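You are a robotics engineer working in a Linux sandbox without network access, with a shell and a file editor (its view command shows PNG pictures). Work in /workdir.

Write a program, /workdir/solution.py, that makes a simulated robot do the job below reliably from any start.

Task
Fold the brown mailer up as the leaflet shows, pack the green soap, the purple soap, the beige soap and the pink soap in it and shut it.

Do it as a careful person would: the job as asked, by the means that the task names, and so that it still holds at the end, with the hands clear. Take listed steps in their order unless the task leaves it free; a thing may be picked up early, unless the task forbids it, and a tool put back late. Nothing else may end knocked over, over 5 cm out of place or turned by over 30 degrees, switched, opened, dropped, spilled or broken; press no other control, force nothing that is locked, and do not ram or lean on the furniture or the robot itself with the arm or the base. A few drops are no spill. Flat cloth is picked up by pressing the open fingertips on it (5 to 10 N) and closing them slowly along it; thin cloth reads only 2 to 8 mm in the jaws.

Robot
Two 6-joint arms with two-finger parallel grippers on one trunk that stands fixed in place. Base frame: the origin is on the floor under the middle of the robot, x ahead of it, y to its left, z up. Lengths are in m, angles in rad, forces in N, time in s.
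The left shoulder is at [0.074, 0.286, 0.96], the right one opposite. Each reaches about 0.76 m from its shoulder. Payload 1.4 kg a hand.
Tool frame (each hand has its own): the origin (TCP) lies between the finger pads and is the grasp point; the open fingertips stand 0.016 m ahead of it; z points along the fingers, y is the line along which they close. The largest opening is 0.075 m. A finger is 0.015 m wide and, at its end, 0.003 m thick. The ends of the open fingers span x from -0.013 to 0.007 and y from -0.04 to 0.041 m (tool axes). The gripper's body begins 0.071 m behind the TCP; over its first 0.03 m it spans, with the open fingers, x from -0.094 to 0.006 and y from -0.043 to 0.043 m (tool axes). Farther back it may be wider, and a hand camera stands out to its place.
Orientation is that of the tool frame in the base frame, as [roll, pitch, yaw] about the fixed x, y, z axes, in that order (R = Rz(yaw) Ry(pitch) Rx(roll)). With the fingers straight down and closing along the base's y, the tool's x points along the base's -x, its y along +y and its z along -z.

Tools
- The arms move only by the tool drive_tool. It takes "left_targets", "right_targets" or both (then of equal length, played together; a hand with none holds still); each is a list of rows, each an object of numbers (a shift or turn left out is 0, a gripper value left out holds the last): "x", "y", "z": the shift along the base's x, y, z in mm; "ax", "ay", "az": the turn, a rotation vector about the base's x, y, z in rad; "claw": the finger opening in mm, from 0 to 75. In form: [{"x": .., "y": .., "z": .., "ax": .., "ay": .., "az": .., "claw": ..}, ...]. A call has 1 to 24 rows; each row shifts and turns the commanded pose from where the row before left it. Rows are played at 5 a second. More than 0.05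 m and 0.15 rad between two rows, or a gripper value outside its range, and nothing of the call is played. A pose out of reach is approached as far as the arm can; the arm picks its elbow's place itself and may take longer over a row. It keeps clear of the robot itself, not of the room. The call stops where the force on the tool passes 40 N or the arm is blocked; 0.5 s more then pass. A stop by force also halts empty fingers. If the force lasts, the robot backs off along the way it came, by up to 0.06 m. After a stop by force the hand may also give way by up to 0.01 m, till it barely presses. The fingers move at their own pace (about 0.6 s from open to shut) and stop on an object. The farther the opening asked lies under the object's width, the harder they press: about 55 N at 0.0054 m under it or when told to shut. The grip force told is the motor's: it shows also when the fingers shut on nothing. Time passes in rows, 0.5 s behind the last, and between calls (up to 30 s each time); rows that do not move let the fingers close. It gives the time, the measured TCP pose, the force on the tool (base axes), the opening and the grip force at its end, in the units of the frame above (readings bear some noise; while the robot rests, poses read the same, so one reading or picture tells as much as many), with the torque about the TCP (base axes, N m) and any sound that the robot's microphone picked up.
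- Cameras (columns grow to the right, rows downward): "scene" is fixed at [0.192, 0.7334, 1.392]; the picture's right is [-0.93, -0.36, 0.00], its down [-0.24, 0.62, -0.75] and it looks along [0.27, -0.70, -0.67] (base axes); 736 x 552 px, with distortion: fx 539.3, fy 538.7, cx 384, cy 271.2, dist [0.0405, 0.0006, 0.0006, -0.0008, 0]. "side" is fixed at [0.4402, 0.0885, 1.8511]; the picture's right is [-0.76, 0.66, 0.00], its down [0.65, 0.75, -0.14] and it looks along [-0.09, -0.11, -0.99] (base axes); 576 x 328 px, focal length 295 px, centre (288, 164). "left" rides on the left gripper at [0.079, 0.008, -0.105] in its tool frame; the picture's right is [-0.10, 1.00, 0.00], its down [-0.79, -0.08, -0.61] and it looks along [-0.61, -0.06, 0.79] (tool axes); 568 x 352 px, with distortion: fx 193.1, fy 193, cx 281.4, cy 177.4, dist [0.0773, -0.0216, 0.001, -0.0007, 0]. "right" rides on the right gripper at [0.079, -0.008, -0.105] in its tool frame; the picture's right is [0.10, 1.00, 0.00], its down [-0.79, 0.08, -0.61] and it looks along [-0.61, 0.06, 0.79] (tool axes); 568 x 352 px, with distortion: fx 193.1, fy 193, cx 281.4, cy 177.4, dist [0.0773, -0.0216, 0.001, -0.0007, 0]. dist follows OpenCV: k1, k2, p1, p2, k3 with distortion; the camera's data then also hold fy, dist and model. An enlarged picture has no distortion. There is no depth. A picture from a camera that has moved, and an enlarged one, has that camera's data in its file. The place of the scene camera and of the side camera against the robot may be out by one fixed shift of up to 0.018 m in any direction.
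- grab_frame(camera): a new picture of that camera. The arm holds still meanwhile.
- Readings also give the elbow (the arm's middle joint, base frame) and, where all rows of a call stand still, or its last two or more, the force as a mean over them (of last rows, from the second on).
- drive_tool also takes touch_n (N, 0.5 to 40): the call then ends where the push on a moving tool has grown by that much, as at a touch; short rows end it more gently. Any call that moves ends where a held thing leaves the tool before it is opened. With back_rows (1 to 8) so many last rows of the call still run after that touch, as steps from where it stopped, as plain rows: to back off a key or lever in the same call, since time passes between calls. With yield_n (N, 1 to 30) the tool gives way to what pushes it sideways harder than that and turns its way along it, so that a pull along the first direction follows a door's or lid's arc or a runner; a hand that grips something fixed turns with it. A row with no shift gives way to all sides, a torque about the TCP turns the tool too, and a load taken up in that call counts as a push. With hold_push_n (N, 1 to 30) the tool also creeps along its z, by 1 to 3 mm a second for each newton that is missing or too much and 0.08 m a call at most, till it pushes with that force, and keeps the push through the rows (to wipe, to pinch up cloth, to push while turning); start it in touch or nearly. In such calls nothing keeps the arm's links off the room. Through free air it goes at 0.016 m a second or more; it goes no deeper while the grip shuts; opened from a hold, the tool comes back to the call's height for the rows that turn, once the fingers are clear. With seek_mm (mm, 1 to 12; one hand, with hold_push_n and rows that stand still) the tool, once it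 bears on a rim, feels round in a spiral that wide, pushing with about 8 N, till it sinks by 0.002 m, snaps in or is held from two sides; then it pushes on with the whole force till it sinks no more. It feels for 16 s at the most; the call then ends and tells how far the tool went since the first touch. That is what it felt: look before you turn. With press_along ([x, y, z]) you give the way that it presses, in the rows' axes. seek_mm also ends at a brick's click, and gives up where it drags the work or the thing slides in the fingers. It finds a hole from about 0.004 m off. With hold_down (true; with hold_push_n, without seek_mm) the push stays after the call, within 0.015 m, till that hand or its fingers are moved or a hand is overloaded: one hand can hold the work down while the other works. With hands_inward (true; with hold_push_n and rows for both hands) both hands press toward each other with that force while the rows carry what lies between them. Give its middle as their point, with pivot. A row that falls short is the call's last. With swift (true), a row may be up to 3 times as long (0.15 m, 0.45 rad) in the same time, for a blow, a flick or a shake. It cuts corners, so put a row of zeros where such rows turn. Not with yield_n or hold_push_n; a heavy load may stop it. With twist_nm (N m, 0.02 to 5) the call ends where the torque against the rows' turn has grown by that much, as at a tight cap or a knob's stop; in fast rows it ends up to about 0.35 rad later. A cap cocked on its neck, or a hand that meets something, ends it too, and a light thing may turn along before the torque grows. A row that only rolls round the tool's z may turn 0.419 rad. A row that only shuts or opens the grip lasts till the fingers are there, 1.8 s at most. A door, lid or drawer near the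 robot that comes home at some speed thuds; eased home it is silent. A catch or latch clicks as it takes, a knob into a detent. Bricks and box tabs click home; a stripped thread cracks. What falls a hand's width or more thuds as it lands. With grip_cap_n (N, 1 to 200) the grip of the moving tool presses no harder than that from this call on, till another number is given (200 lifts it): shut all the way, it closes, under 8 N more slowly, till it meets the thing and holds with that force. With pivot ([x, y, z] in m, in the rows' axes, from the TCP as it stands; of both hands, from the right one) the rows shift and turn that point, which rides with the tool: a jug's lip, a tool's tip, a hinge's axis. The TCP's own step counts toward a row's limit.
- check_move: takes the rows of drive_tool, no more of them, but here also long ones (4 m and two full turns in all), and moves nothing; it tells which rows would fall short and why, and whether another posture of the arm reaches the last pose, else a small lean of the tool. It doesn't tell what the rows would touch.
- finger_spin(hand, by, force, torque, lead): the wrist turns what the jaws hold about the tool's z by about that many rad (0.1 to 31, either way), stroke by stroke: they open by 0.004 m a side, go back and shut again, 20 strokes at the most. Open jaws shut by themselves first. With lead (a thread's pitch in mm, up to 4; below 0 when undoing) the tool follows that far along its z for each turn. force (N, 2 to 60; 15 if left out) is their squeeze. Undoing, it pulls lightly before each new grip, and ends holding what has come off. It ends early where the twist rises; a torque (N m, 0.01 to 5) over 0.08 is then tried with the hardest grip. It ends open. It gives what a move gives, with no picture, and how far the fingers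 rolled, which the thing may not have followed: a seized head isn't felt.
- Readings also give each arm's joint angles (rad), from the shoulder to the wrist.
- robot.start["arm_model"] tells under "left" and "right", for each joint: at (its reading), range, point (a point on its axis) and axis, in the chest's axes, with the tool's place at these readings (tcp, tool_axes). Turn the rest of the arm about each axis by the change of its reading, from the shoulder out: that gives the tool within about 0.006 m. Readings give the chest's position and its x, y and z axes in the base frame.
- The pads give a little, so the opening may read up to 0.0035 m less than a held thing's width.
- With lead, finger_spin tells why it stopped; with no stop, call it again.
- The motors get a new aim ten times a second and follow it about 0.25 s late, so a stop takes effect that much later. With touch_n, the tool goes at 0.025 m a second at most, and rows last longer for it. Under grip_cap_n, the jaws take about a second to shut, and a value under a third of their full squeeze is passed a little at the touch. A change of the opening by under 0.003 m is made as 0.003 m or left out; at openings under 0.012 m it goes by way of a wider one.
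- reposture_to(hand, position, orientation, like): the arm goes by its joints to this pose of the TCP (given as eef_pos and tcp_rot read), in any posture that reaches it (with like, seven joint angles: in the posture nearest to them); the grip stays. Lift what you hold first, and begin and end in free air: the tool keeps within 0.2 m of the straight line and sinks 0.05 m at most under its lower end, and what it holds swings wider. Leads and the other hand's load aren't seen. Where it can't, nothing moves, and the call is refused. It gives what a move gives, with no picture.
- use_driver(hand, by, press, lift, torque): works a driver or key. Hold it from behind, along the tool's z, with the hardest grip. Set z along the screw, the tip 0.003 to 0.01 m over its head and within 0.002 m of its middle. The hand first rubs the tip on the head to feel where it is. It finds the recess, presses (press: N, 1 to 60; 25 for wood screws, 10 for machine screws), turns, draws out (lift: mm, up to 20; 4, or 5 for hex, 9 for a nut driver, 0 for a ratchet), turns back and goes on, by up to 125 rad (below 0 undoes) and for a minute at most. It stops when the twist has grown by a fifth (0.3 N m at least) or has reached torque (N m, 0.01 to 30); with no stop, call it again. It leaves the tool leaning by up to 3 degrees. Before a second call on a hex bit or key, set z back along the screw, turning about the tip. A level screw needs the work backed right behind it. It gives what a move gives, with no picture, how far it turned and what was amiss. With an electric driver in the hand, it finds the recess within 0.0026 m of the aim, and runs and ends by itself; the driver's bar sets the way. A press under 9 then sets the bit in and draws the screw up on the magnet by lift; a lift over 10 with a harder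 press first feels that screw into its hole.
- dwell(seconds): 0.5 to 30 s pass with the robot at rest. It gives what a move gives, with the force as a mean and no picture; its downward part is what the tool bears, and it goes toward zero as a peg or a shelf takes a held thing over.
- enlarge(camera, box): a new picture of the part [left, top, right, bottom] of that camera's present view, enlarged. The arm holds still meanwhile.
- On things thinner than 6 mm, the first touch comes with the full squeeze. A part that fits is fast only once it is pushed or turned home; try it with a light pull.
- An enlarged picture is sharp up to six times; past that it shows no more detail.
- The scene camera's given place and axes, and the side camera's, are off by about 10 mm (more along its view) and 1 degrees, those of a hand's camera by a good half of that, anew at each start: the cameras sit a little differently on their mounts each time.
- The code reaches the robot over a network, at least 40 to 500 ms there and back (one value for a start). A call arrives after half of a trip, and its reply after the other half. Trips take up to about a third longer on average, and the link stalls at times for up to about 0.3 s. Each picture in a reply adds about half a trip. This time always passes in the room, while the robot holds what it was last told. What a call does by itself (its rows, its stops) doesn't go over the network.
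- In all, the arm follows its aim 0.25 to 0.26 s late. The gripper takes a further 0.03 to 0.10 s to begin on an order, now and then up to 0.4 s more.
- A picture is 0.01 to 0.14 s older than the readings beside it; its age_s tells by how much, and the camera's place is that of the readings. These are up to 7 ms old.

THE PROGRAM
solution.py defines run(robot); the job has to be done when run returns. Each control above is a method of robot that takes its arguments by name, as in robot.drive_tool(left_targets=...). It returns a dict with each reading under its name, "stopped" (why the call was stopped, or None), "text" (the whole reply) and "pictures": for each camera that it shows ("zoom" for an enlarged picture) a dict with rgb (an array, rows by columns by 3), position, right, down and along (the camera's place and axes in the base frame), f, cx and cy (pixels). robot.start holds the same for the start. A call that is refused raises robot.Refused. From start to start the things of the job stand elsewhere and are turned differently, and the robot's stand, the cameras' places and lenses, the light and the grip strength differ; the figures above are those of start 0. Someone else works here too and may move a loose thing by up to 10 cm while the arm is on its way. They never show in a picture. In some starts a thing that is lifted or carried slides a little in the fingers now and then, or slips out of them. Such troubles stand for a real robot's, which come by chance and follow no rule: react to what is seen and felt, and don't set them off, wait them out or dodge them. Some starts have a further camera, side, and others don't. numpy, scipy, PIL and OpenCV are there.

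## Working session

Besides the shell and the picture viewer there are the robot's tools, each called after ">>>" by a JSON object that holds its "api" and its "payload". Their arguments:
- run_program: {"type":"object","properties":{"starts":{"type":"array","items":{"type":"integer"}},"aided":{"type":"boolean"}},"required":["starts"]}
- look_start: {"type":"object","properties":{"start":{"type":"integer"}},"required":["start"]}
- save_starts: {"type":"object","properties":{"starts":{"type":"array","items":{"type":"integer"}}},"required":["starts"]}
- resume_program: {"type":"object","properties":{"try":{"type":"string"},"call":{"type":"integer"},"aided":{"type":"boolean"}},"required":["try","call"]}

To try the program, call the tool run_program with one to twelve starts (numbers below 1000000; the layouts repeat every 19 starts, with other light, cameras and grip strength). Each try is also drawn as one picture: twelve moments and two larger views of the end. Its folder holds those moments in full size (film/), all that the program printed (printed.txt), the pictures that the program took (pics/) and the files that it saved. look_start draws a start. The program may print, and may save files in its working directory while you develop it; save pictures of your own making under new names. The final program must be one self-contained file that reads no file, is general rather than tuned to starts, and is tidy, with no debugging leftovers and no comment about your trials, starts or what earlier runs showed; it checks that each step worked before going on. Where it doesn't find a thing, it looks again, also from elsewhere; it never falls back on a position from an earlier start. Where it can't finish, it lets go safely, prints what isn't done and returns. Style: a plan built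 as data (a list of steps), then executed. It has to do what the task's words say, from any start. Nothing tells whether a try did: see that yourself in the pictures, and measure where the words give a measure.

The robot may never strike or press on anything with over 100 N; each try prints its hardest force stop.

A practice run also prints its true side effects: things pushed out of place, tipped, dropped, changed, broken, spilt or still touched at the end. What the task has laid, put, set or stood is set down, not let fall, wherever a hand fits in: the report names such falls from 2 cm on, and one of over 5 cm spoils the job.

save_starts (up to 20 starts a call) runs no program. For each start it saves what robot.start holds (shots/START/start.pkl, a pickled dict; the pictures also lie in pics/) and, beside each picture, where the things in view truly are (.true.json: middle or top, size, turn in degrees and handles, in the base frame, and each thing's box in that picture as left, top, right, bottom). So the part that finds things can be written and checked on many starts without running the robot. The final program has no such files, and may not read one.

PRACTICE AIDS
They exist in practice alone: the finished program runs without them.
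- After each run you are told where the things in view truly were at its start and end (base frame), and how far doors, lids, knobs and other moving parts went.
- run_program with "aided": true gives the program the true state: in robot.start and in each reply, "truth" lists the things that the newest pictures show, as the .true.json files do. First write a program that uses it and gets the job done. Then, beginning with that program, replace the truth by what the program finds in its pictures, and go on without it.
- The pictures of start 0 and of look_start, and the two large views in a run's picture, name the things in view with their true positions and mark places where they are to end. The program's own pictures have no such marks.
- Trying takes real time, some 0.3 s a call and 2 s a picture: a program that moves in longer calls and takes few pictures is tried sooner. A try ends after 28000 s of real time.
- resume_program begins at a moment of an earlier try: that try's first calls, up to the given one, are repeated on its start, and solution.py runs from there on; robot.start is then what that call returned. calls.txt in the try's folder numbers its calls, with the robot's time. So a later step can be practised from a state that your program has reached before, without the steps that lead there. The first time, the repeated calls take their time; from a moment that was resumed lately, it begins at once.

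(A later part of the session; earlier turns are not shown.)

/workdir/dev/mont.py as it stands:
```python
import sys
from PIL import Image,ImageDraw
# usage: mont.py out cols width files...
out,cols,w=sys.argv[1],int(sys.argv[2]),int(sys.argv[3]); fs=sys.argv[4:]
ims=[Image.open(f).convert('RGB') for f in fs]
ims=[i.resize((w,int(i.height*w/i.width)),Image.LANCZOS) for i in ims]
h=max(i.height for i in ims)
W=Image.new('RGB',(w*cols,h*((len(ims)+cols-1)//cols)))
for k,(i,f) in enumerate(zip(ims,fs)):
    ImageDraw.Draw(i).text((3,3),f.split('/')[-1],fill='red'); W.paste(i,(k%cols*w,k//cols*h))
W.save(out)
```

```bash
cd /workdir; cat dev/drv.py; echo ------; cat dev/old/e8.py; echo -----; cat /tmp/f1.py; echo ------; cat /tmp/f2.py; echo -----; cat /tmp/f6.py
```

```text
import pickle
from PIL import Image
KP=np.array([80,80,80,10,10,10.]); LAG=np.array([0.007,0.019,0.018,0.021,0.015,0.014]); SAG=np.array([0,0,0,0,0,0.])
rad=np.radians
class Rig:
    def __init__(s,robot):
        s.robot=robot; s.r=robot.start; s.n=0; s.truth=s.r.get('truth'); s.cams={k:v for k,v in s.r['pictures'].items() if k in('scene','side')}
        s.cmd={h:s.read(h) for h in HANDS}; s.aim=dict(s.cmd); s.F={h:np.zeros(3) for h in HANDS}; s.sg={h:np.zeros(6) for h in HANDS}
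        s.last=[]
    def read(s,h):
        return frame(Rot.from_euler('xyz',s.r[h+'_tcp_rot']).as_matrix(),s.r[h+'_eef_pos'])
    def force(s,h):
        q=joints(h,s.read(h))[0]; tau=(joints(h,s.cmd[h])[0]-q)*KP; J=jacobian(h,q); J=J[:3]+np.cross(J[3:].T,s.read(h)[:3,2]*0.016).T
        w=1/(LAG*KP); return np.linalg.lstsq(J.T*w[:,None],tau*w,rcond=None)[0]
    def note(s,tag=''):
        r=s.r
        if 'truth' in r: s.truth=r['truth']
        o=f"[{tag}] t={r['time']}"
        for h in s.last:
            T=s.read(h); e=(T[:3,3]-s.aim[h][:3,3])*1000; a=np.degrees(rotvec(T[:3,:3]@s.aim[h][:3,:3].T))
            o+=f" {h[0]}: e{np.round(e,1)} a{np.round(a,1)} F{np.round(s.force(h),1)} w{r[h+'_gripper_width']*1000:.1f}"
        for k,v in r.items():
            if k=='stopped' and v: o+=f' STOP {v}'
            elif 'reach' in k or 'sound' in k or 'hear' in k or 'short' in k or 'micro' in k: o+=f' {k}:{v}'
        print(o,s.angles())
    def jump(s,h,T):
        s.r=s.robot.reposture_to(hand=h,position=T[:3,3].tolist(),orientation=Rot.from_matrix(T[:3,:3]).as_euler('xyz').tolist())
        s.cmd[h]=T.copy(); s.aim[h]=T.copy(); s.F[h]=np.zeros(3); s.last=[h]; s.note('jump')
    def send(s,seq,claw={},opts={}):
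        N=len(next(iter(seq.values())))
        out={h:[] for h in seq}; cur={h:s.cmd[h] for h in seq}
        for i in range(N):
            n=max(max(np.linalg.norm(p[i][:3,3]-cur[h][:3,3])/0.049,np.linalg.norm(rotvec(p[i][:3,:3]@cur[h][:3,:3].T))/0.148) for h,p in seq.items())
            n=max(1,int(np.ceil(n)))
            for h,p in seq.items():
                out[h]+=[(blend(cur[h],p[i],(k+1)/n),i) for k in range(n)]; cur[h]=p[i]
        for a in range(0,len(out[h]),24):
            kw={}
            for h in seq:
                rows=[]
                for T,i in out[h][a:a+24]:
                    d=(T[:3,3]-s.cmd[h][:3,3])*1000; w=rotvec(T[:3,:3]@s.cmd[h][:3,:3].T); s.cmd[h]=T
                    row=dict(zip(('x','y','z','ax','ay','az'),map(float,[*d,*w])))
                    if h in claw: row['claw']=float(claw[h])
                    rows.append(row)
                kw[h+'_targets']=rows
            s.r=s.robot.drive_tool(**kw,**opts)
            if s.r['stopped']: break
    def ff(s,h,q,F):
        J=jacobian(h,q); z=chain(h,q)[0][:3,2]
        return J.T@np.r_[F,np.cross(z*0.016,F)]/KP
    def go(s,tag='',speed=0.02,turn=0.1,claw={},rest=1,opts={},F={},fix=0,**paths):
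        paths={h:(p if isinstance(p,list) else [p]) for h,p in paths.items()}
        cur={h:s.aim[h] for h in paths}; seq={h:[] for h in paths}
        for i in range(len(next(iter(paths.values())))):
            n=max(max(np.linalg.norm(p[i][:3,3]-cur[h][:3,3])/speed,np.linalg.norm(rotvec(p[i][:3,:3]@cur[h][:3,:3].T))/turn) for h,p in paths.items())
            n=max(1,int(np.ceil(n-1e-6)),3 if F and i==0 else 0)
            for h,p in paths.items():
                seq[h]+=[blend(cur[h],p[i],(k+1)/n) for k in range(n)]; cur[h]=p[i]
        cm={}
        for h in paths:
            qh=joints(h,s.read(h))[0]; sg=s.sg[h].copy(); cm[h]=[]; F1=np.array(F.get(h,s.F[h]),float)
            for i,T in enumerate(seq[h]):
                q,m=joints(h,T)
                if m<0: print('  LIMIT',h,np.round(q,2),m)
                d=q-qh; mv=np.abs(d)>0.002; sg=np.where(mv,np.sign(d),sg); qh=np.where(d*sg>0,q,qh)
                Fi=s.F[h]+(F1-s.F[h])*min(1,(i+1)/3)
                cm[h].append(chain(h,q+LAG*sg+s.ff(h,q,Fi))[0])
            cm[h]+=[cm[h][-1]]*rest
            s.sg[h]=sg; s.aim[h]=cur[h]; s.F[h]=F1
        s.last=list(paths)
        s.send(cm,claw,opts)
        for k in range(fix):
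            cm={}
            for h in paths:
                q=joints(h,s.aim[h])[0]; qm=joints(h,s.read(h))[0]; d=q-qm; c=joints(h,s.cmd[h])[0]
                if np.linalg.norm(s.read(h)[:3,3]-s.aim[h][:3,3])<0.0012: continue
                same=d*s.sg[h]>0
                c=np.where(np.abs(d)<0.002,qm+0.5*(c-qm),np.where(same,np.where(np.abs(c-qm)>0.7*LAG,c+d,q+LAG*np.sign(d)),q+LAG*np.sign(d)))
                s.sg[h]=np.where(np.abs(d)<0.002,s.sg[h],np.sign(d)); cm[h]=[chain(h,c)[0]]*2
            if not cm: break
            s.send(cm)
        s.note(tag)
        return s.r
    def keep(s,tag,cam,p,r):
        s.n+=1; name=f'{s.n:03d}_{tag}_{cam}'
        Image.fromarray(p['rgb']).save(name+'.png')
        pickle.dump(dict(pic={k:v for k,v in p.items() if k!='rgb'},r={k:v for k,v in s.r.items() if k not in('pictures','arm_model')},truth=r.get('truth'),cmd=dict(s.cmd)),open(name+'.pkl','wb'))
        s.truth=r.get('truth')
        return p
    def shot(s,tag,cam):
        r=s.robot.grab_frame(camera=cam); return s.keep(tag,cam,r['pictures'][cam],r)
    def zoom(s,tag,cam,p,half):
        if cam not in s.cams: s.cams[cam]=s.shot('full',cam)
        c=s.cams[cam]
        d=np.array(p)-c['position']; z=d@c['along']; u=c['cx']+c['f']*d@c['right']/z; v=c['cy']+c['f']*d@c['down']/z
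        H,W=c['rgb'].shape[:2]; h=half*c['f']/z; w=h*W/H
        r=s.robot.enlarge(camera=cam,box=[int(max(0,u-w)),int(max(0,v-h)),int(min(W,u+w)),int(min(H,v+h))])
        return s.keep(tag,cam,r['pictures']['zoom'],r)
    def angles(s):
        if not s.truth: return ''
        return ' '.join(['%s=%d'%(''.join(w[0] for w in t['name'][13:].split()),t['now']) for t in sorted(s.truth,key=lambda t:t['name']) if 'now' in t and abs(t['now'])>0.5]+[f"{t['centre']} {t['yaw']} {t['tilt']}" for t in s.truth if t['name']=='brown mailer'])
def mailer(truth):
    m=[t for t in truth if t['name']=='brown mailer'][0]
    return frame(rot(EZ*np.radians(m['yaw'])),m['centre'])
def tipat(M,p,R,tip=(0,0,0.016)):
    return M@frame(R,np.array(p)/1e3-R@np.array(tip))
------
def run(robot):
    g=Rig(robot); g.note=lambda t=None:None
    D=axes(-EZ,-EX); h='left'
    g.jump('right',frame(D,[0.33,-0.45,0.9])); g.jump('left',frame(D,[0.33,0.3,0.9]))
    def chk(h,T):
        d=(T[:3,3]-g.cmd[h][:3,3])*1000; w=rotvec(T[:3,:3]@g.cmd[h][:3,:3].T)
        return robot.check_move(**{h+'_targets':[dict(zip(('x','y','z','ax','ay','az'),map(float,[*d,*w])))]})['text']
    def row(h,Ts):
        rows=[]; c=g.cmd[h]
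        for T in Ts:
            d=(T[:3,3]-c[:3,3])*1000; w=rotvec(T[:3,:3]@c[:3,:3].T); c=T; rows.append(dict(zip(('x','y','z','ax','ay','az'),map(float,[*d,*w]))))
        t=robot.check_move(**{h+'_targets':rows})['text']
        import re
        m=re.search(r'\(row (\d+): ([^;]*);',t)
        return (int(m.group(1))-1,m.group(2)) if m else (len(Ts)-1,'free')
    xs=np.r_[0.36,np.arange(0.30,0.075,-0.01)]
    for name,R,z in (('camback',D,0.76),('camback',D,0.70),('camback',D,0.82),('camback',D,0.88),('camright',axes(-EZ,-EY),0.76),('tilt30',rot(-EY*rad(30))@D,0.76),('tiltin',rot(EY*rad(25))@D,0.76),('roll45',rot(-EX*rad(45))@D,0.76)):
        o=''
        for y in (0.42,0.3,0.15,0.0):
            i,why=row(h,[frame(R,[x,y,z]) for x in xs]); o+=f' y{y}: {xs[i]:.2f} {why[-12:]} |'
        print(name,z,o)
    # hand against hand
    g.jump('right',frame(D,[0.36,-0.03,0.80]))
    for name,R,x,z in (('par',D,0.36,0.80),('hi',D,0.36,0.86),('camtoward',axes(-EZ,-EY),0.36,0.8),('roll30',rot(-EX*rad(30))@D,0.36,0.8)):
        ys=np.r_[0.3,np.arange(0.2,-0.025,-0.01)]
        i,why=row(h,[frame(R,[x,y,z]) for y in ys]); print(name,ys[i].round(2),why)
-----
import sys; sys.path.insert(0,'/workdir/dev')
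from lib import *
sets=[]
for s in (2,11,16):
  for h in HANDS:
    P=[]
    for w in (75,50,25):
        d=load(glob.glob(f'/workdir/runs/012_start{s}/*_w{w}_{h}.png')[0]); v=View(d['pic']); g=v.rgb.max(2); g=cv2.GaussianBlur(g,(0,0),0.7)
        dark=np.median(g[-25:,200:360]); lab,n=ndimage.label(g<75); m=lab==np.bincount(lab[-20:,200:360].ravel())[1:].argmax()+1
        nom=inv(reading(d['r'],h))@v.pose; wd=d['r'][h+'_gripper_width']
        for side in (-1,1):
            a=v.project(np.array([[0.006,side*wd/2,0.016]]),nom)[0]
            ys,xs=np.nonzero(m); k=(np.abs(xs-a[0])<(18 if w==25 else 30)); top=ys[k].min(); x0=xs[k&(ys<=top+1)].mean()
            if w==25:
                k=(xs-v.project(np.array([[0.006,0,0.016]]),nom)[0,0])*side>0; k&=np.abs(xs-a[0])<25; top=ys[k].min(); x0=xs[k&(ys<=top+1)].mean()
            st=np.arange(-3,3.1,0.5); pr=sample(g,np.c_[np.full(len(st),x0),top+st]); o,_=peak((-np.gradient(pr))[None],st); apex=np.array([x0,top+o[0]])
            pts=[]; x=int(round(x0))
            for y in range(top+2,top+125):
                if not m[y,x]:
                    c=[xx for xx in range(x-3,x+4) if m[y,xx]]
                    if not c: break
                    x=c[0]
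                while 0<x+side<567 and m[y,x+side]: x+=side
                pr=sample(g,np.c_[x+side*st,np.full(len(st),y)]); o,b=peak(np.gradient(pr)[None],st)
                if b[0]>4: pts.append([x+side*o[0],y])
            P.append((v,wd,side,apex,np.array(pts)))
    sets.append((s,h,nom,P))
    print(s,h,np.round(nom[:3,3]*1e3,2),rotvec(nom[:3,:3]).round(4).tolist(),dark)
def plane(v,T,uv):
    w=v.rays(uv)@T[:3,:3].T; return T[:3,3]+w*((0.006-T[0,3])/w[:,:1])
def prof(z,k): return np.interp(z,[-0.08,k[0],k[1],0.02],[k[2],k[3],k[4],k[5]])
def res(x,full=False):
    k=x[:6]; out=[]; pl=[]
    for i,(s,h,nom,P) in enumerate(sets):
        d=x[6+6*i:12+6*i]; T=nudge(nom,d); out.append(d/np.r_[[0.005]*3,[0.01]*3])
        for v,wd,side,apex,pts in P:
            p=plane(v,T,pts); y=p[:,1]*side-wd/2; e=(y-prof(p[:,2],k))/0.0003; e=np.where(pts[:,1]-apex[1]<80,e,0); out.append(e); pl.append(np.c_[p[:,2],y,y-prof(p[:,2],k)]*1e3)
            out.append((plane(v,T,apex[None])[:,2]-0.016)/0.00015)
    return pl if full else np.concatenate(out)
x=np.r_[-0.043,-0.011,0.035,0.027,0.007,0.001,np.zeros(36)]
x=least_squares(res,x,loss='soft_l1',x_scale=0.001).x; x=least_squares(res,x,loss='cauchy',x_scale=0.001).x
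print(x[:6]*1e3); print(x[6:].reshape(6,6)*np.r_[[1e3]*3,[57.3]*3])
pl=np.vstack(res(x,True)); im=np.full((900,1500,3),255,np.uint8)
for z,y,e in pl:
    cv2.circle(im,(int(1250+z*15),int(550-y*15)),1,(0,0,200),-1); cv2.circle(im,(int(1250+z*15),int(750-e*100)),1,(200,0,0),-1)
for z in range(-70,20,10): cv2.putText(im,str(z),(1250+z*15,890),0,0.5,(0,0,0)); cv2.line(im,(1250+z*15,0),(1250+z*15,880),(200,200,200))
for e in(-1,0,1): cv2.line(im,(0,750+100*e),(1500,750+100*e),(200,200,200))
Image.fromarray(im).save('/tmp/n.png')
pickle.dump({(s,h):nudge(nom,x[6+6*i:12+6*i]) for i,(s,h,nom,P) in enumerate(sets)},open('/tmp/mounts.pkl','wb'))
pl=res(x,True); k=0
for (s,h,nom,P) in sets:
    o=''
    for v,wd,side,apex,pts in P:
        p=pl[k]; k+=1; o+=' w%.1f:%5.2f'%(wd*1e3,np.median(p[p[:,0]>-40,2]))
    print(o)
------
import sys,os; sys.path.insert(0,'/workdir/dev'); os.environ['MODS']='kin cam blank'
from lib import *
mounts=pickle.load(open('/tmp/mounts.pkl','rb'))
cut=BLANK.beyond<0
def fit(v,C,M,draw=False):
    P=apply(M,BLANK.points[cut]+[0,0,HALF_CARD]); N=BLANK.normals[cut]@M[:3,:3].T
    ch=v.rgb[...,0]-v.rgb[...,2]; br=v.rgb.max(2); C0=C
    # drop samples in narrow slits
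    wide=np.all([BLANK.panel_at(BLANK.points[cut]+BLANK.normals[cut]*k*MM)<0 for k in (2,4,7)],0); P=P[wide]; N=N[wide]
    for reach,sig in ((36,3),(24,2.5),(16,2),(10,1.5),(6,1),(4,1),(3,0.8),(3,0.8)):
        g=cv2.GaussianBlur(ch,(0,0),sig)
        uv=v.project(P,C); t=v.project(P+np.cross(EZ,N)*MM,C)-uv; n=np.c_[t[:,1],-t[:,0]]; n/=np.linalg.norm(n,axis=1,keepdims=True)+1e-9
        n*=np.sign(np.sum(n*(v.project(P+N*MM,C)-uv),1))[:,None]
        ok=v.holds(uv,3); st=np.arange(-reach,reach+.1,0.5 if reach<8 else 1)
        grid=uv[ok,None]+st[:,None]*n[ok,None]; pr=sample(g,grid); sc=-np.gradient(pr,st,axis=1)*sig
        dark=sample(cv2.dilate((cv2.morphologyEx((br<60).astype(np.uint8),cv2.MORPH_OPEN,np.ones((5,5))).astype(np.float32)),np.ones((7,7))),grid)>0.1
        sc=np.where(dark|~v.holds(grid,2),0,sc)
        o,b=peak(sc*(1-0.5*(st/reach)**2),st); good=b>2.5
        tg=(uv[ok]+o[:,None]*n[ok])[good]; nn=n[ok][good]; Pg=P[ok][good]
        f=lambda d:np.r_[np.sum((v.project(Pg,nudge(C,d))-tg)*nn,1)/(reach/8),(nudge(C,d)[:3,3]-C0[:3,3])/0.01,rotvec(C0[:3,:3].T@nudge(C,d)[:3,:3])/0.05]
        r=least_squares(f,np.zeros(6),loss='cauchy',x_scale=0.01,max_nfev=12); C=nudge(C,r.x)
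    e=np.sum((v.project(Pg,C)-tg)*nn,1); cov=np.linalg.inv(r.jac.T@r.jac)
    im=None
    if draw:
        im=v.rgb.astype(np.uint8).copy()
        for p in v.project(P,C0): cv2.circle(im,tuple(np.round(p).astype(int)),1,(255,0,0),-1)
        for p in v.project(P,C): cv2.circle(im,tuple(np.round(p).astype(int)),1,(0,0,255),-1)
    return C,e,cov,im,(Pg,tg,nn),ok.sum()
out=[];ims=[]
for s in (2,11,16):
  for h in HANDS:
    for f in sorted(glob.glob(f'/workdir/runs/012_start{s}/*_{h}.png')):
        d=load(f); v=View(d['pic']); m=[t for t in d['r']['truth'] if t['name']=='brown mailer']
        if m: M=frame(rot(EZ*rad(m[0]['yaw'])),m[0]['centre'])
        C0=reading(d['r'],h)@mounts[s,h]; C,e,cov,im,obs,n=fit(v,C0,M,True)
        T=C@inv(mounts[s,h]); Tr=reading(d['r'],h); tip=apply(T,[0,0,.016])
        out.append(dict(s=s,h=h,f=f,C=C,M=M,cov=cov,r=d['r'],cmd=d['cmd'][h],obs=obs,inl=np.mean(np.abs(e)<1),n=len(e),nv=n))
        low=apply(T,[[.006,0,.016],[-.005,0,.016]])[:,2].min()
        if s==2: print(os.path.basename(f)[:-4],n,len(e),'%.2f %.2f'%(np.mean(np.abs(e)<1),np.median(np.abs(e))),(tip-apply(Tr,[0,0,.016]))*1e3,deg(rotvec(T[:3,:3]@Tr[:3,:3].T)),'z %.1f'%(low*1e3-742),np.sqrt(np.diag(cov))[:3]*1e3)
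        ims.append(im)
pickle.dump(out,open('/tmp/fits.pkl','wb')); montage(ims[4:13],cols=3)
-----
import sys,os; sys.path.insert(0,'/workdir/dev'); os.environ['MODS']='kin cam blank'
from lib import *
mounts=pickle.load(open('/tmp/mounts.pkl','rb')); F=pickle.load(open('/tmp/fits.pkl','rb')); KP=np.array([80,80,80,10,10,10.])
sk=lambda v:np.cross(np.eye(3),v)
def build(OFF):
  D={}
  for o in F:
    if o['inl']<0.9 or np.sqrt(np.diag(o['cov'])[:3].sum())>0.001: continue
    h=o['h']; T=o['C']@inv(mounts[o['s'],h])@frame(p=[0,0,0.0006]); q=joints(h,reading(o['r'],h)); o0=OFF.get((o['s'],h),np.zeros(6)); Tr,P,Wy=chain(h,q+o0); J=np.vstack([np.cross(Wy,Tr[:3,3]-P).T,Wy.T])
    e=np.r_[T[:3,3]-Tr[:3,3],rotvec(T[:3,:3]@Tr[:3,:3].T)]+J@o0
    mot=(joints(h,o['cmd'])-q)*KP; R=Tr[:3,:3]; G=weight(h,q)
    X=dict(off=J,toolp=np.vstack([R,0*R]),basep=np.eye(6)[:,:3],baser=np.vstack([-sk(Tr[:3,3]-SHOULDER[h]),np.eye(3)])[:,:2],flex=J*(G-mot),gsg=J*np.tanh((G-mot)/(KP*0.003)),gain=J*(q-[0,0.7,1.7,0.5,0,0]),
           yaw=np.r_[np.cross(EZ,Tr[:3,3]-o['M'][:3,3]),EZ][:,None]); X['off0']=X['off'];X['baser0']=X['baser'];X['gain0']=X['gain']
    D.setdefault((o['s'],h),[]).append((e,X,0))
  return D
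W=np.r_[[1e3]*3,[200]*3]
pri=dict(off=np.array([0.01,0.015,0.015,0.05,0.02,0.035]),off0=0.01,baser0=0.02,toolp=0.002,basep=0.006,baser=0.008,flex=0.005,gsg=0.003,gain=0.01,gain0=0.01,yaw=0.004)
def run(own,shared,show=False):
    own=own.split(); shared=shared.split(); A=[];b=[];K=[]
    for i,(k,L) in enumerate(D.items()):
        for e,X,p in L:
            a=np.hstack([X[t]*pri[t] for t in own]); n=a.shape[1]; row=np.zeros((6,6*n)); row[:,i*n:i*n+n]=a
            A.append(np.hstack([row]+[X[t]*pri[t] for t in shared])*W[:,None]); b.append(e*W); K.append(i)
    A=np.array(A);b=np.array(b);K=np.array(K); Hi=np.linalg.inv(np.einsum('nij,nik->jk',A,A)+0.36*np.eye(A.shape[2])); x=Hi@np.einsum('nij,ni->j',A,b)
    E=np.array([np.linalg.solve(np.eye(6)-a@Hi@a.T,bb-a@x) for a,bb in zip(A,b)])
    print(own,shared,*['%.1f/%.2f'%(np.sqrt((E[K==i,:3]**2).sum(1).mean()),deg(np.sqrt((E[K==i,3:]**2).sum(1).mean())/200)) for i in range(6)],'all %.2f'%np.sqrt((E**2).mean()))
    if show:
        i=0
        for k in list(D)+['shared']:
            s=''
            for t in (shared if k=='shared' else own):
                m=X[t].shape[1]; s+=f' {t}{np.round(x[i:i+m]*pri[t]*1e3,1)}'; i+=m
            print(k,s)
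    return {k:x[i*n:i*n+6]*pri['off'] for i,k in enumerate(D)}
D=build({}); OFF=run('off basep baser yaw','flex gsg toolp'); D=build(OFF)
run('off basep baser yaw','flex gsg toolp baser0 off0',True); run('off basep baser yaw gain','flex gsg toolp baser0 off0',True)
```

View /workdir/start0/pics/000_scene.png

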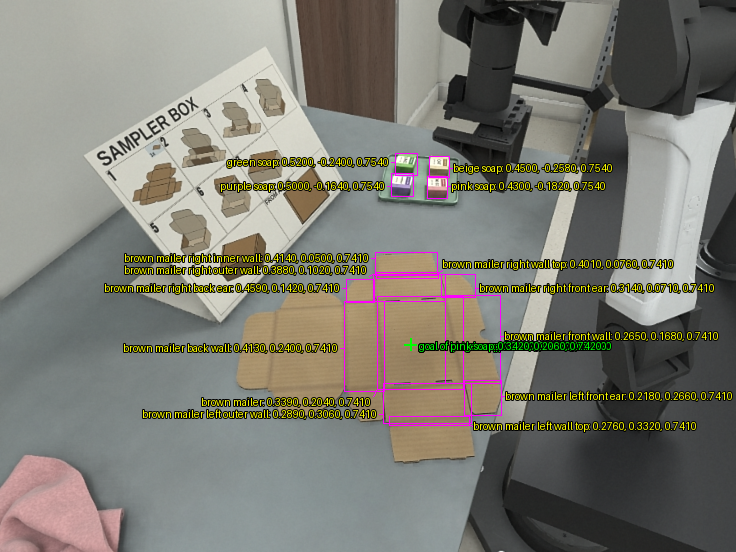

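View /workdir/start0/pics/000_left.png

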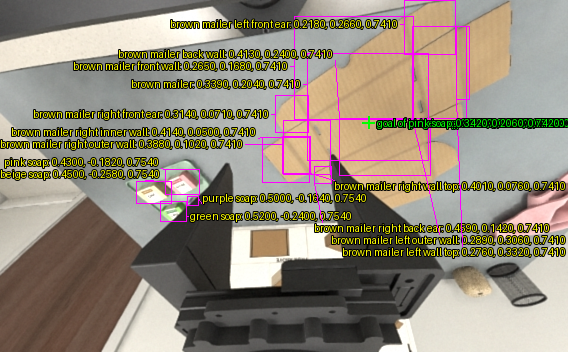

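```bash
cd /workdir; ls runs/002_start0 runs/002_start0/pics runs/003_start0 runs/003_start0/pics pics | head -80; ls runs/016_start1 runs/015_start1; cat dev/old/e7.py; cat runs/016_start1/printed.txt | cut -c1-200 | tail -40
```

```text
pics:

runs/002_start0:
calls.txt
film
film.png
pics
printed.txt
solution.py
z0.png
z1.png
z2.png
z3.png
z4.png
z5.png
z6.png

runs/002_start0/pics:
000_left.json
000_left.png
000_right.json
000_right.png
000_scene.json
000_scene.png
000_side.json
000_side.png
001_zoom.json
001_zoom.png
002_zoom.json
002_zoom.png
003_zoom.json
003_zoom.png
004_zoom.json
004_zoom.png
005_zoom.json
005_zoom.png
006_zoom.json
006_zoom.png
007_zoom.json
007_zoom.png

runs/003_start0:
a_scene.png
a_side.png
b_scene.png
b_side.png
c_scene.png
c_side.png
calls.txt
d_scene.png
d_side.png
e_scene.png
e_side.png
film
film.png
log.pkl
pics
printed.txt
solution.py

runs/003_start0/pics:
000_left.json
000_left.png
000_right.json
000_right.png
000_scene.json
000_scene.png
000_side.json
000_side.png
004_zoom.json
004_zoom.png
005_zoom.json
005_zoom.png
007_zoom.json
007_zoom.png
008_zoom.json
008_zoom.png
010_zoom.json
010_zoom.png
011_zoom.json
runs/015_start1:
001_c_right.pkl
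001_c_right.png
002_d_right.pkl
002_d_right.png
003_d_right.pkl
003_d_right.png
004_a_right.pkl
004_a_right.png
calls.txt
film
film.png
pics
printed.txt
solution.py

runs/016_start1:
001_d_right.pkl
001_d_right.png
002_d_right.pkl
002_d_right.png
003_a_right.pkl
003_a_right.png
004_a_right.pkl
004_a_right.png
005_f_right.pkl
005_f_right.png
006_a_right.pkl
006_a_right.png
007_f_right.pkl
007_f_right.png
008_a_right.pkl
008_a_right.png
009_f_right.pkl
009_f_right.png
calls.txt
film
film.png
pics
printed.txt
solution.py
def run(robot):
    g=Rig(robot); M=mailer(robot.start['truth']); m=M[:3,:3]
    RL=rot(-EX*rad(45))@axes(-EZ,-EX)
    L=lambda x,y,z:tipat(M,[x,y,z],RL)
    D=axes(-EZ,-EX)
    def Rr(y,z,t=0): return tipat(M,[-40,y,z],rot(EX*rad(t))@D)
    def arc(a,r=52,off=2,t=0): return Rr(-56.2-r*np.cos(rad(a))-off*np.sin(rad(a)),r*np.sin(rad(a))-off*np.cos(rad(a)),t)
    def ang():
        g.shot('a','right'); return [t['now'] for t in g.truth if t['name']=='brown mailer front wall'][0]
    g.jump('left',L(0,-45,100))
    g.go(left=L(0,-45,10),claw=dict(left=0),fix=2)
    g.go('hold',left=L(0,-45,0),F=dict(left=[0,0,-22]))
    g.jump('right',Rr(-120,100))
    g.go(right=Rr(-118,10),claw=dict(right=0),fix=2)
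    g.go('down',right=Rr(-118,-1),F=dict(right=[0,0,-4]),speed=0.005)
    g.go('in',right=Rr(-104,-1),F=dict(right=m@[0,4,-4]),speed=0.005)
    g.go('in',right=Rr(-104,-1),F=dict(right=m@[0,9,-2]),speed=0.005)
    g.go('up',right=[arc(20,50,0),arc(30,50,0),arc(40,50,0)],F=dict(right=m@[0,10,3]),speed=0.012,rest=2)
    g.shot('d','right')
    g.go('up',right=[arc(50,45,0,10),arc(55,40,0,20)],F=dict(right=m@[0,3,0]),speed=0.01)
    g.shot('d','right')
    g.go('back',right=Rr(-125,15,25),F=dict(right=m@[0,0,0]),speed=0.01)
    if ang()<3: return
    for a in (60,90,110):
        a0=ang()
        g.go('pre',right=Rr(-125,5,35),speed=0.01)
        g.go('arc',right=[arc(b,42,4,35) for b in np.arange(max(a0,10),a+1,10)]+[arc(a,42,4,35)],speed=0.01,fix=1)
        g.shot('f','right')
        g.go('rel',right=[arc(b,42,4,35) for b in np.arange(a,10,-10)],speed=0.01)
        g.r=robot.dwell(seconds=5); g.note('dwell')
    g.r=robot.dwell(seconds=30); g.note('dwell')
[jump] t=2.1 l: e[-4.4  7.2 -0.4] a[1.8 1.5 1. ] F[ 0.3 -2.  -0.6] w75.0 [0.437, 0.117, 0.741] -19.0 0
[] t=3.9 l: e[ 0.3  0.5 -0.8] a[ 0.2 -0.5  0.1] F[-0.6 -1.8 -1.3] w0.0 [0.437, 0.117, 0.741] -19.0 0
[hold] t=5.4 l: e[-2.6  4.8 -5.8] a[ 1.7  0.1 -0.5] F[  0.6  -2.3 -22. ] w0.0 [0.437, 0.117, 0.741] -19.0 0
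[jump] t=7.1 r: e[-11.3  -2.    5.3] a[0.2 1.1 3.4] F[ 1.4  0.2 -0.5] w75.0 [0.437, 0.117, 0.741] -19.0 0
[] t=11.1 r: e[-0.4 -0.8 -0.6] a[0.  0.2 0. ] F[ 0.5  0.1 -0.6] w0.0 [0.437, 0.117, 0.741] -19.0 0
[down] t=12.5 r: e[-2.5 -3.4  0.2] a[-0.8  0.1 -0.1] F[-0.1  1.  -9.4] w0.0 [0.437, 0.117, 0.741] -19.0 0
[in] t=14.0 r: e[0.2 2.6 1.3] a[ 0.4 -0.1 -0.2] F[ 0.2  4.  -5. ] w0.0 [0.437, 0.117, 0.741] -19.0 0
[in] t=15.4 r: e[1.6 3.  1.5] a[ 0.6 -0.4 -0.2] F[ 2.4  6.9 -4.5] w0.0 [0.437, 0.117, 0.741] -19.0 0
[up] t=17.5 r: e[ 1.6  2.9 -2.7] a[ 0.9 -0.6  0.1] F[2.2 8.3 2.2] w0.0 fw=31 [0.437, 0.117, 0.741] -19.0 0
[up] t=19.6 r: e[ 7.6 12.9  1.2] a[ 2.5 -1.5  0.3] F[ 0.3 -0.8  4.6] w0.0 fw=10 [0.437, 0.117, 0.741] -19.0 0
[back] t=22.0 r: e[-3.7 -3.1 -7.8] a[-1.   1.   0.1] F[ 0.4 -1.7  5.5] w0.0 fw=10 [0.437, 0.117, 0.741] -19.0 0
[pre] t=23.8 r: e[-7.1 -3.8 -1.3] a[-0.2  2.7 -0.1] F[ 1.8  2.8 -2.1] w0.0 fw=10 [0.437, 0.117, 0.741] -19.0 0
[arc] t=27.5 r: e[ -5.5 -12.5 -12. ] a[-2.6  1.2 -0.7] F[-0.2  3.8  1.3] w0.0 fw=24 [0.437, 0.117, 0.741] -19.0 0
[rel] t=29.7 r: e[-1.6 -3.6 -2.1] a[-0.7  0.4 -0.1] F[0.2 0.5 0.8] w0.0 fw=11 [0.437, 0.117, 0.741] -19.0 0
[dwell] t=35.3 r: e[-1.5 -3.6 -2.4] a[-0.5  0.5  0. ] F[0.2 0.7 0.2] w0.0 fw=11 [0.437, 0.117, 0.741] -19.0 0
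[pre] t=37.1 r: e[ 0.3  1.5 -0.5] a[ 0.8 -0.4  0.1] F[-0.6 -3.   3.6] w0.0 fw=11 [0.437, 0.117, 0.741] -19.0 0
[arc] t=41.2 r: e[-10.4 -25.3 -16.7] a[-6.8  3.6 -1.8] F[ 1.1 10.2 -2. ] w0.0 fw=27 [0.439, 0.12, 0.741] -21.0 0
[rel] t=43.9 r: e[-0.4 -1.5  0.8] a[-0.   0.   0.1] F[0.2 0.4 0.1] w0.0 fw=12 [0.44, 0.121, 0.741] -21.0 0
[dwell] t=49.6 r: e[-0.7 -2.2 -0. ] a[-0.   0.   0.1] F[ 0.1  0.5 -0. ] w0.0 fw=12 [0.44, 0.121, 0.741] -21.0 0
[pre] t=51.3 r: e[ 0.8  1.9 -0.5] a[ 1.1 -0.2  0.1] F[-0.4 -2.5  2.6] w0.0 fw=12 [0.44, 0.121, 0.741] -21.0 0
[arc] t=55.8 r: e[-16.7 -30.6 -19.3] a[-9.   5.1 -1.6] F[ 2.2 11.9 -1.9] w0.0 fw=19 [0.444, 0.125, 0.741] -24.0 0
[rel] t=59.0 r: e[-1.7 -0.9  1.2] a[-0.2  0.2  0.1] F[ 0.3 -0.1  1. ] w0.0 fw=12 [0.444, 0.125, 0.741] -24.0 0
[dwell] t=64.6 r: e[-2.2 -1.5  0.4] a[-0.2  0.3  0. ] F[ 0.2 -0.1  0.8] w0.0 fw=12 [0.444, 0.125, 0.741] -24.0 0
[dwell] t=95.2 r: e[-3.6 -3.8 -2.4] a[-0.4  0.7  0. ] F[0.3 0.4 0.3] w0.0 fw=12 [0.444, 0.124, 0.741] -24.0 0
```

```bash
cd /workdir/runs/002_start0; python3 ../../dev/mont.py /tmp/m.png 3 640 z0.png z1.png z2.png z3.png z4.png z5.png
```

```text
(no output)
```

View /tmp/m.png

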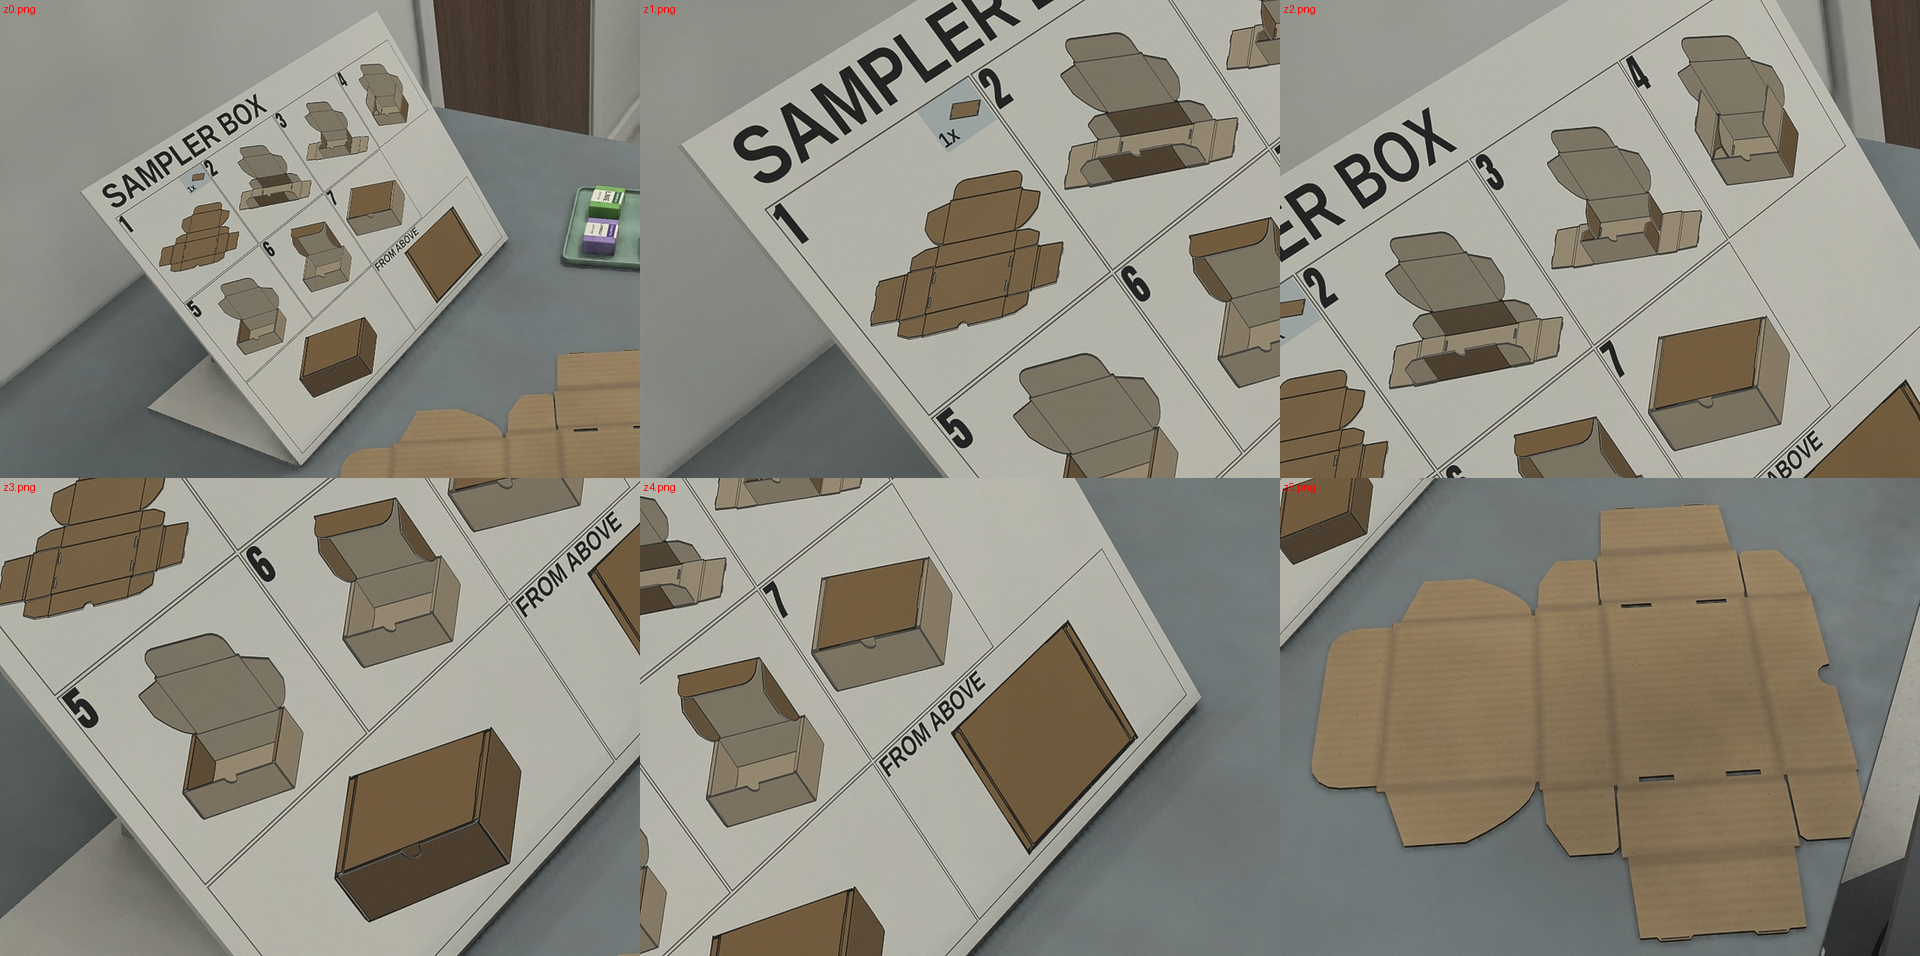

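```bash
cd /workdir; cat dev/plot.py | head -60; python3 dev/mont.py /tmp/m.png 5 400 $(for i in $(seq 0 18); do ls shots/$i/pics/*scene.png; done)
```

```text
import numpy as np,cv2
def scat(x,y,title='',c=None,size=(330,260),xl=None,yl=None,line=False):
    W,H=size; im=np.full((H,W,3),255,'u1'); x=np.asarray(x,float);y=np.asarray(y,float)
    xl=xl or (x.min(),x.max()+1e-9); yl=yl or (y.min(),y.max()+1e-9)
    X=lambda v:int(30+(v-xl[0])/(xl[1]-xl[0])*(W-40)); Y=lambda v:int(H-20-(v-yl[0])/(yl[1]-yl[0])*(H-40))
    cv2.line(im,(X(0),0),(X(0),H),(200,200,200));cv2.line(im,(0,Y(0)),(W,Y(0)),(200,200,200))
    for i,(a,b) in enumerate(zip(x,y)): cv2.circle(im,(X(a),Y(b)),2,[(0,0,255),(255,0,0),(0,160,0),(0,0,0)][int(c[i]) if c is not None else 0],-1)
    for t,p in((title,(60,12)),('%.3g'%yl[1],(0,22)),('%.3g'%yl[0],(0,H-22)),('%.3g'%xl[0],(25,H-4)),('%.3g'%xl[1],(W-45,H-4))): cv2.putText(im,t,p,0,0.4,(0,0,0))
    cv2.rectangle(im,(0,0),(W-1,H-1),(100,100,100))
    return im
```

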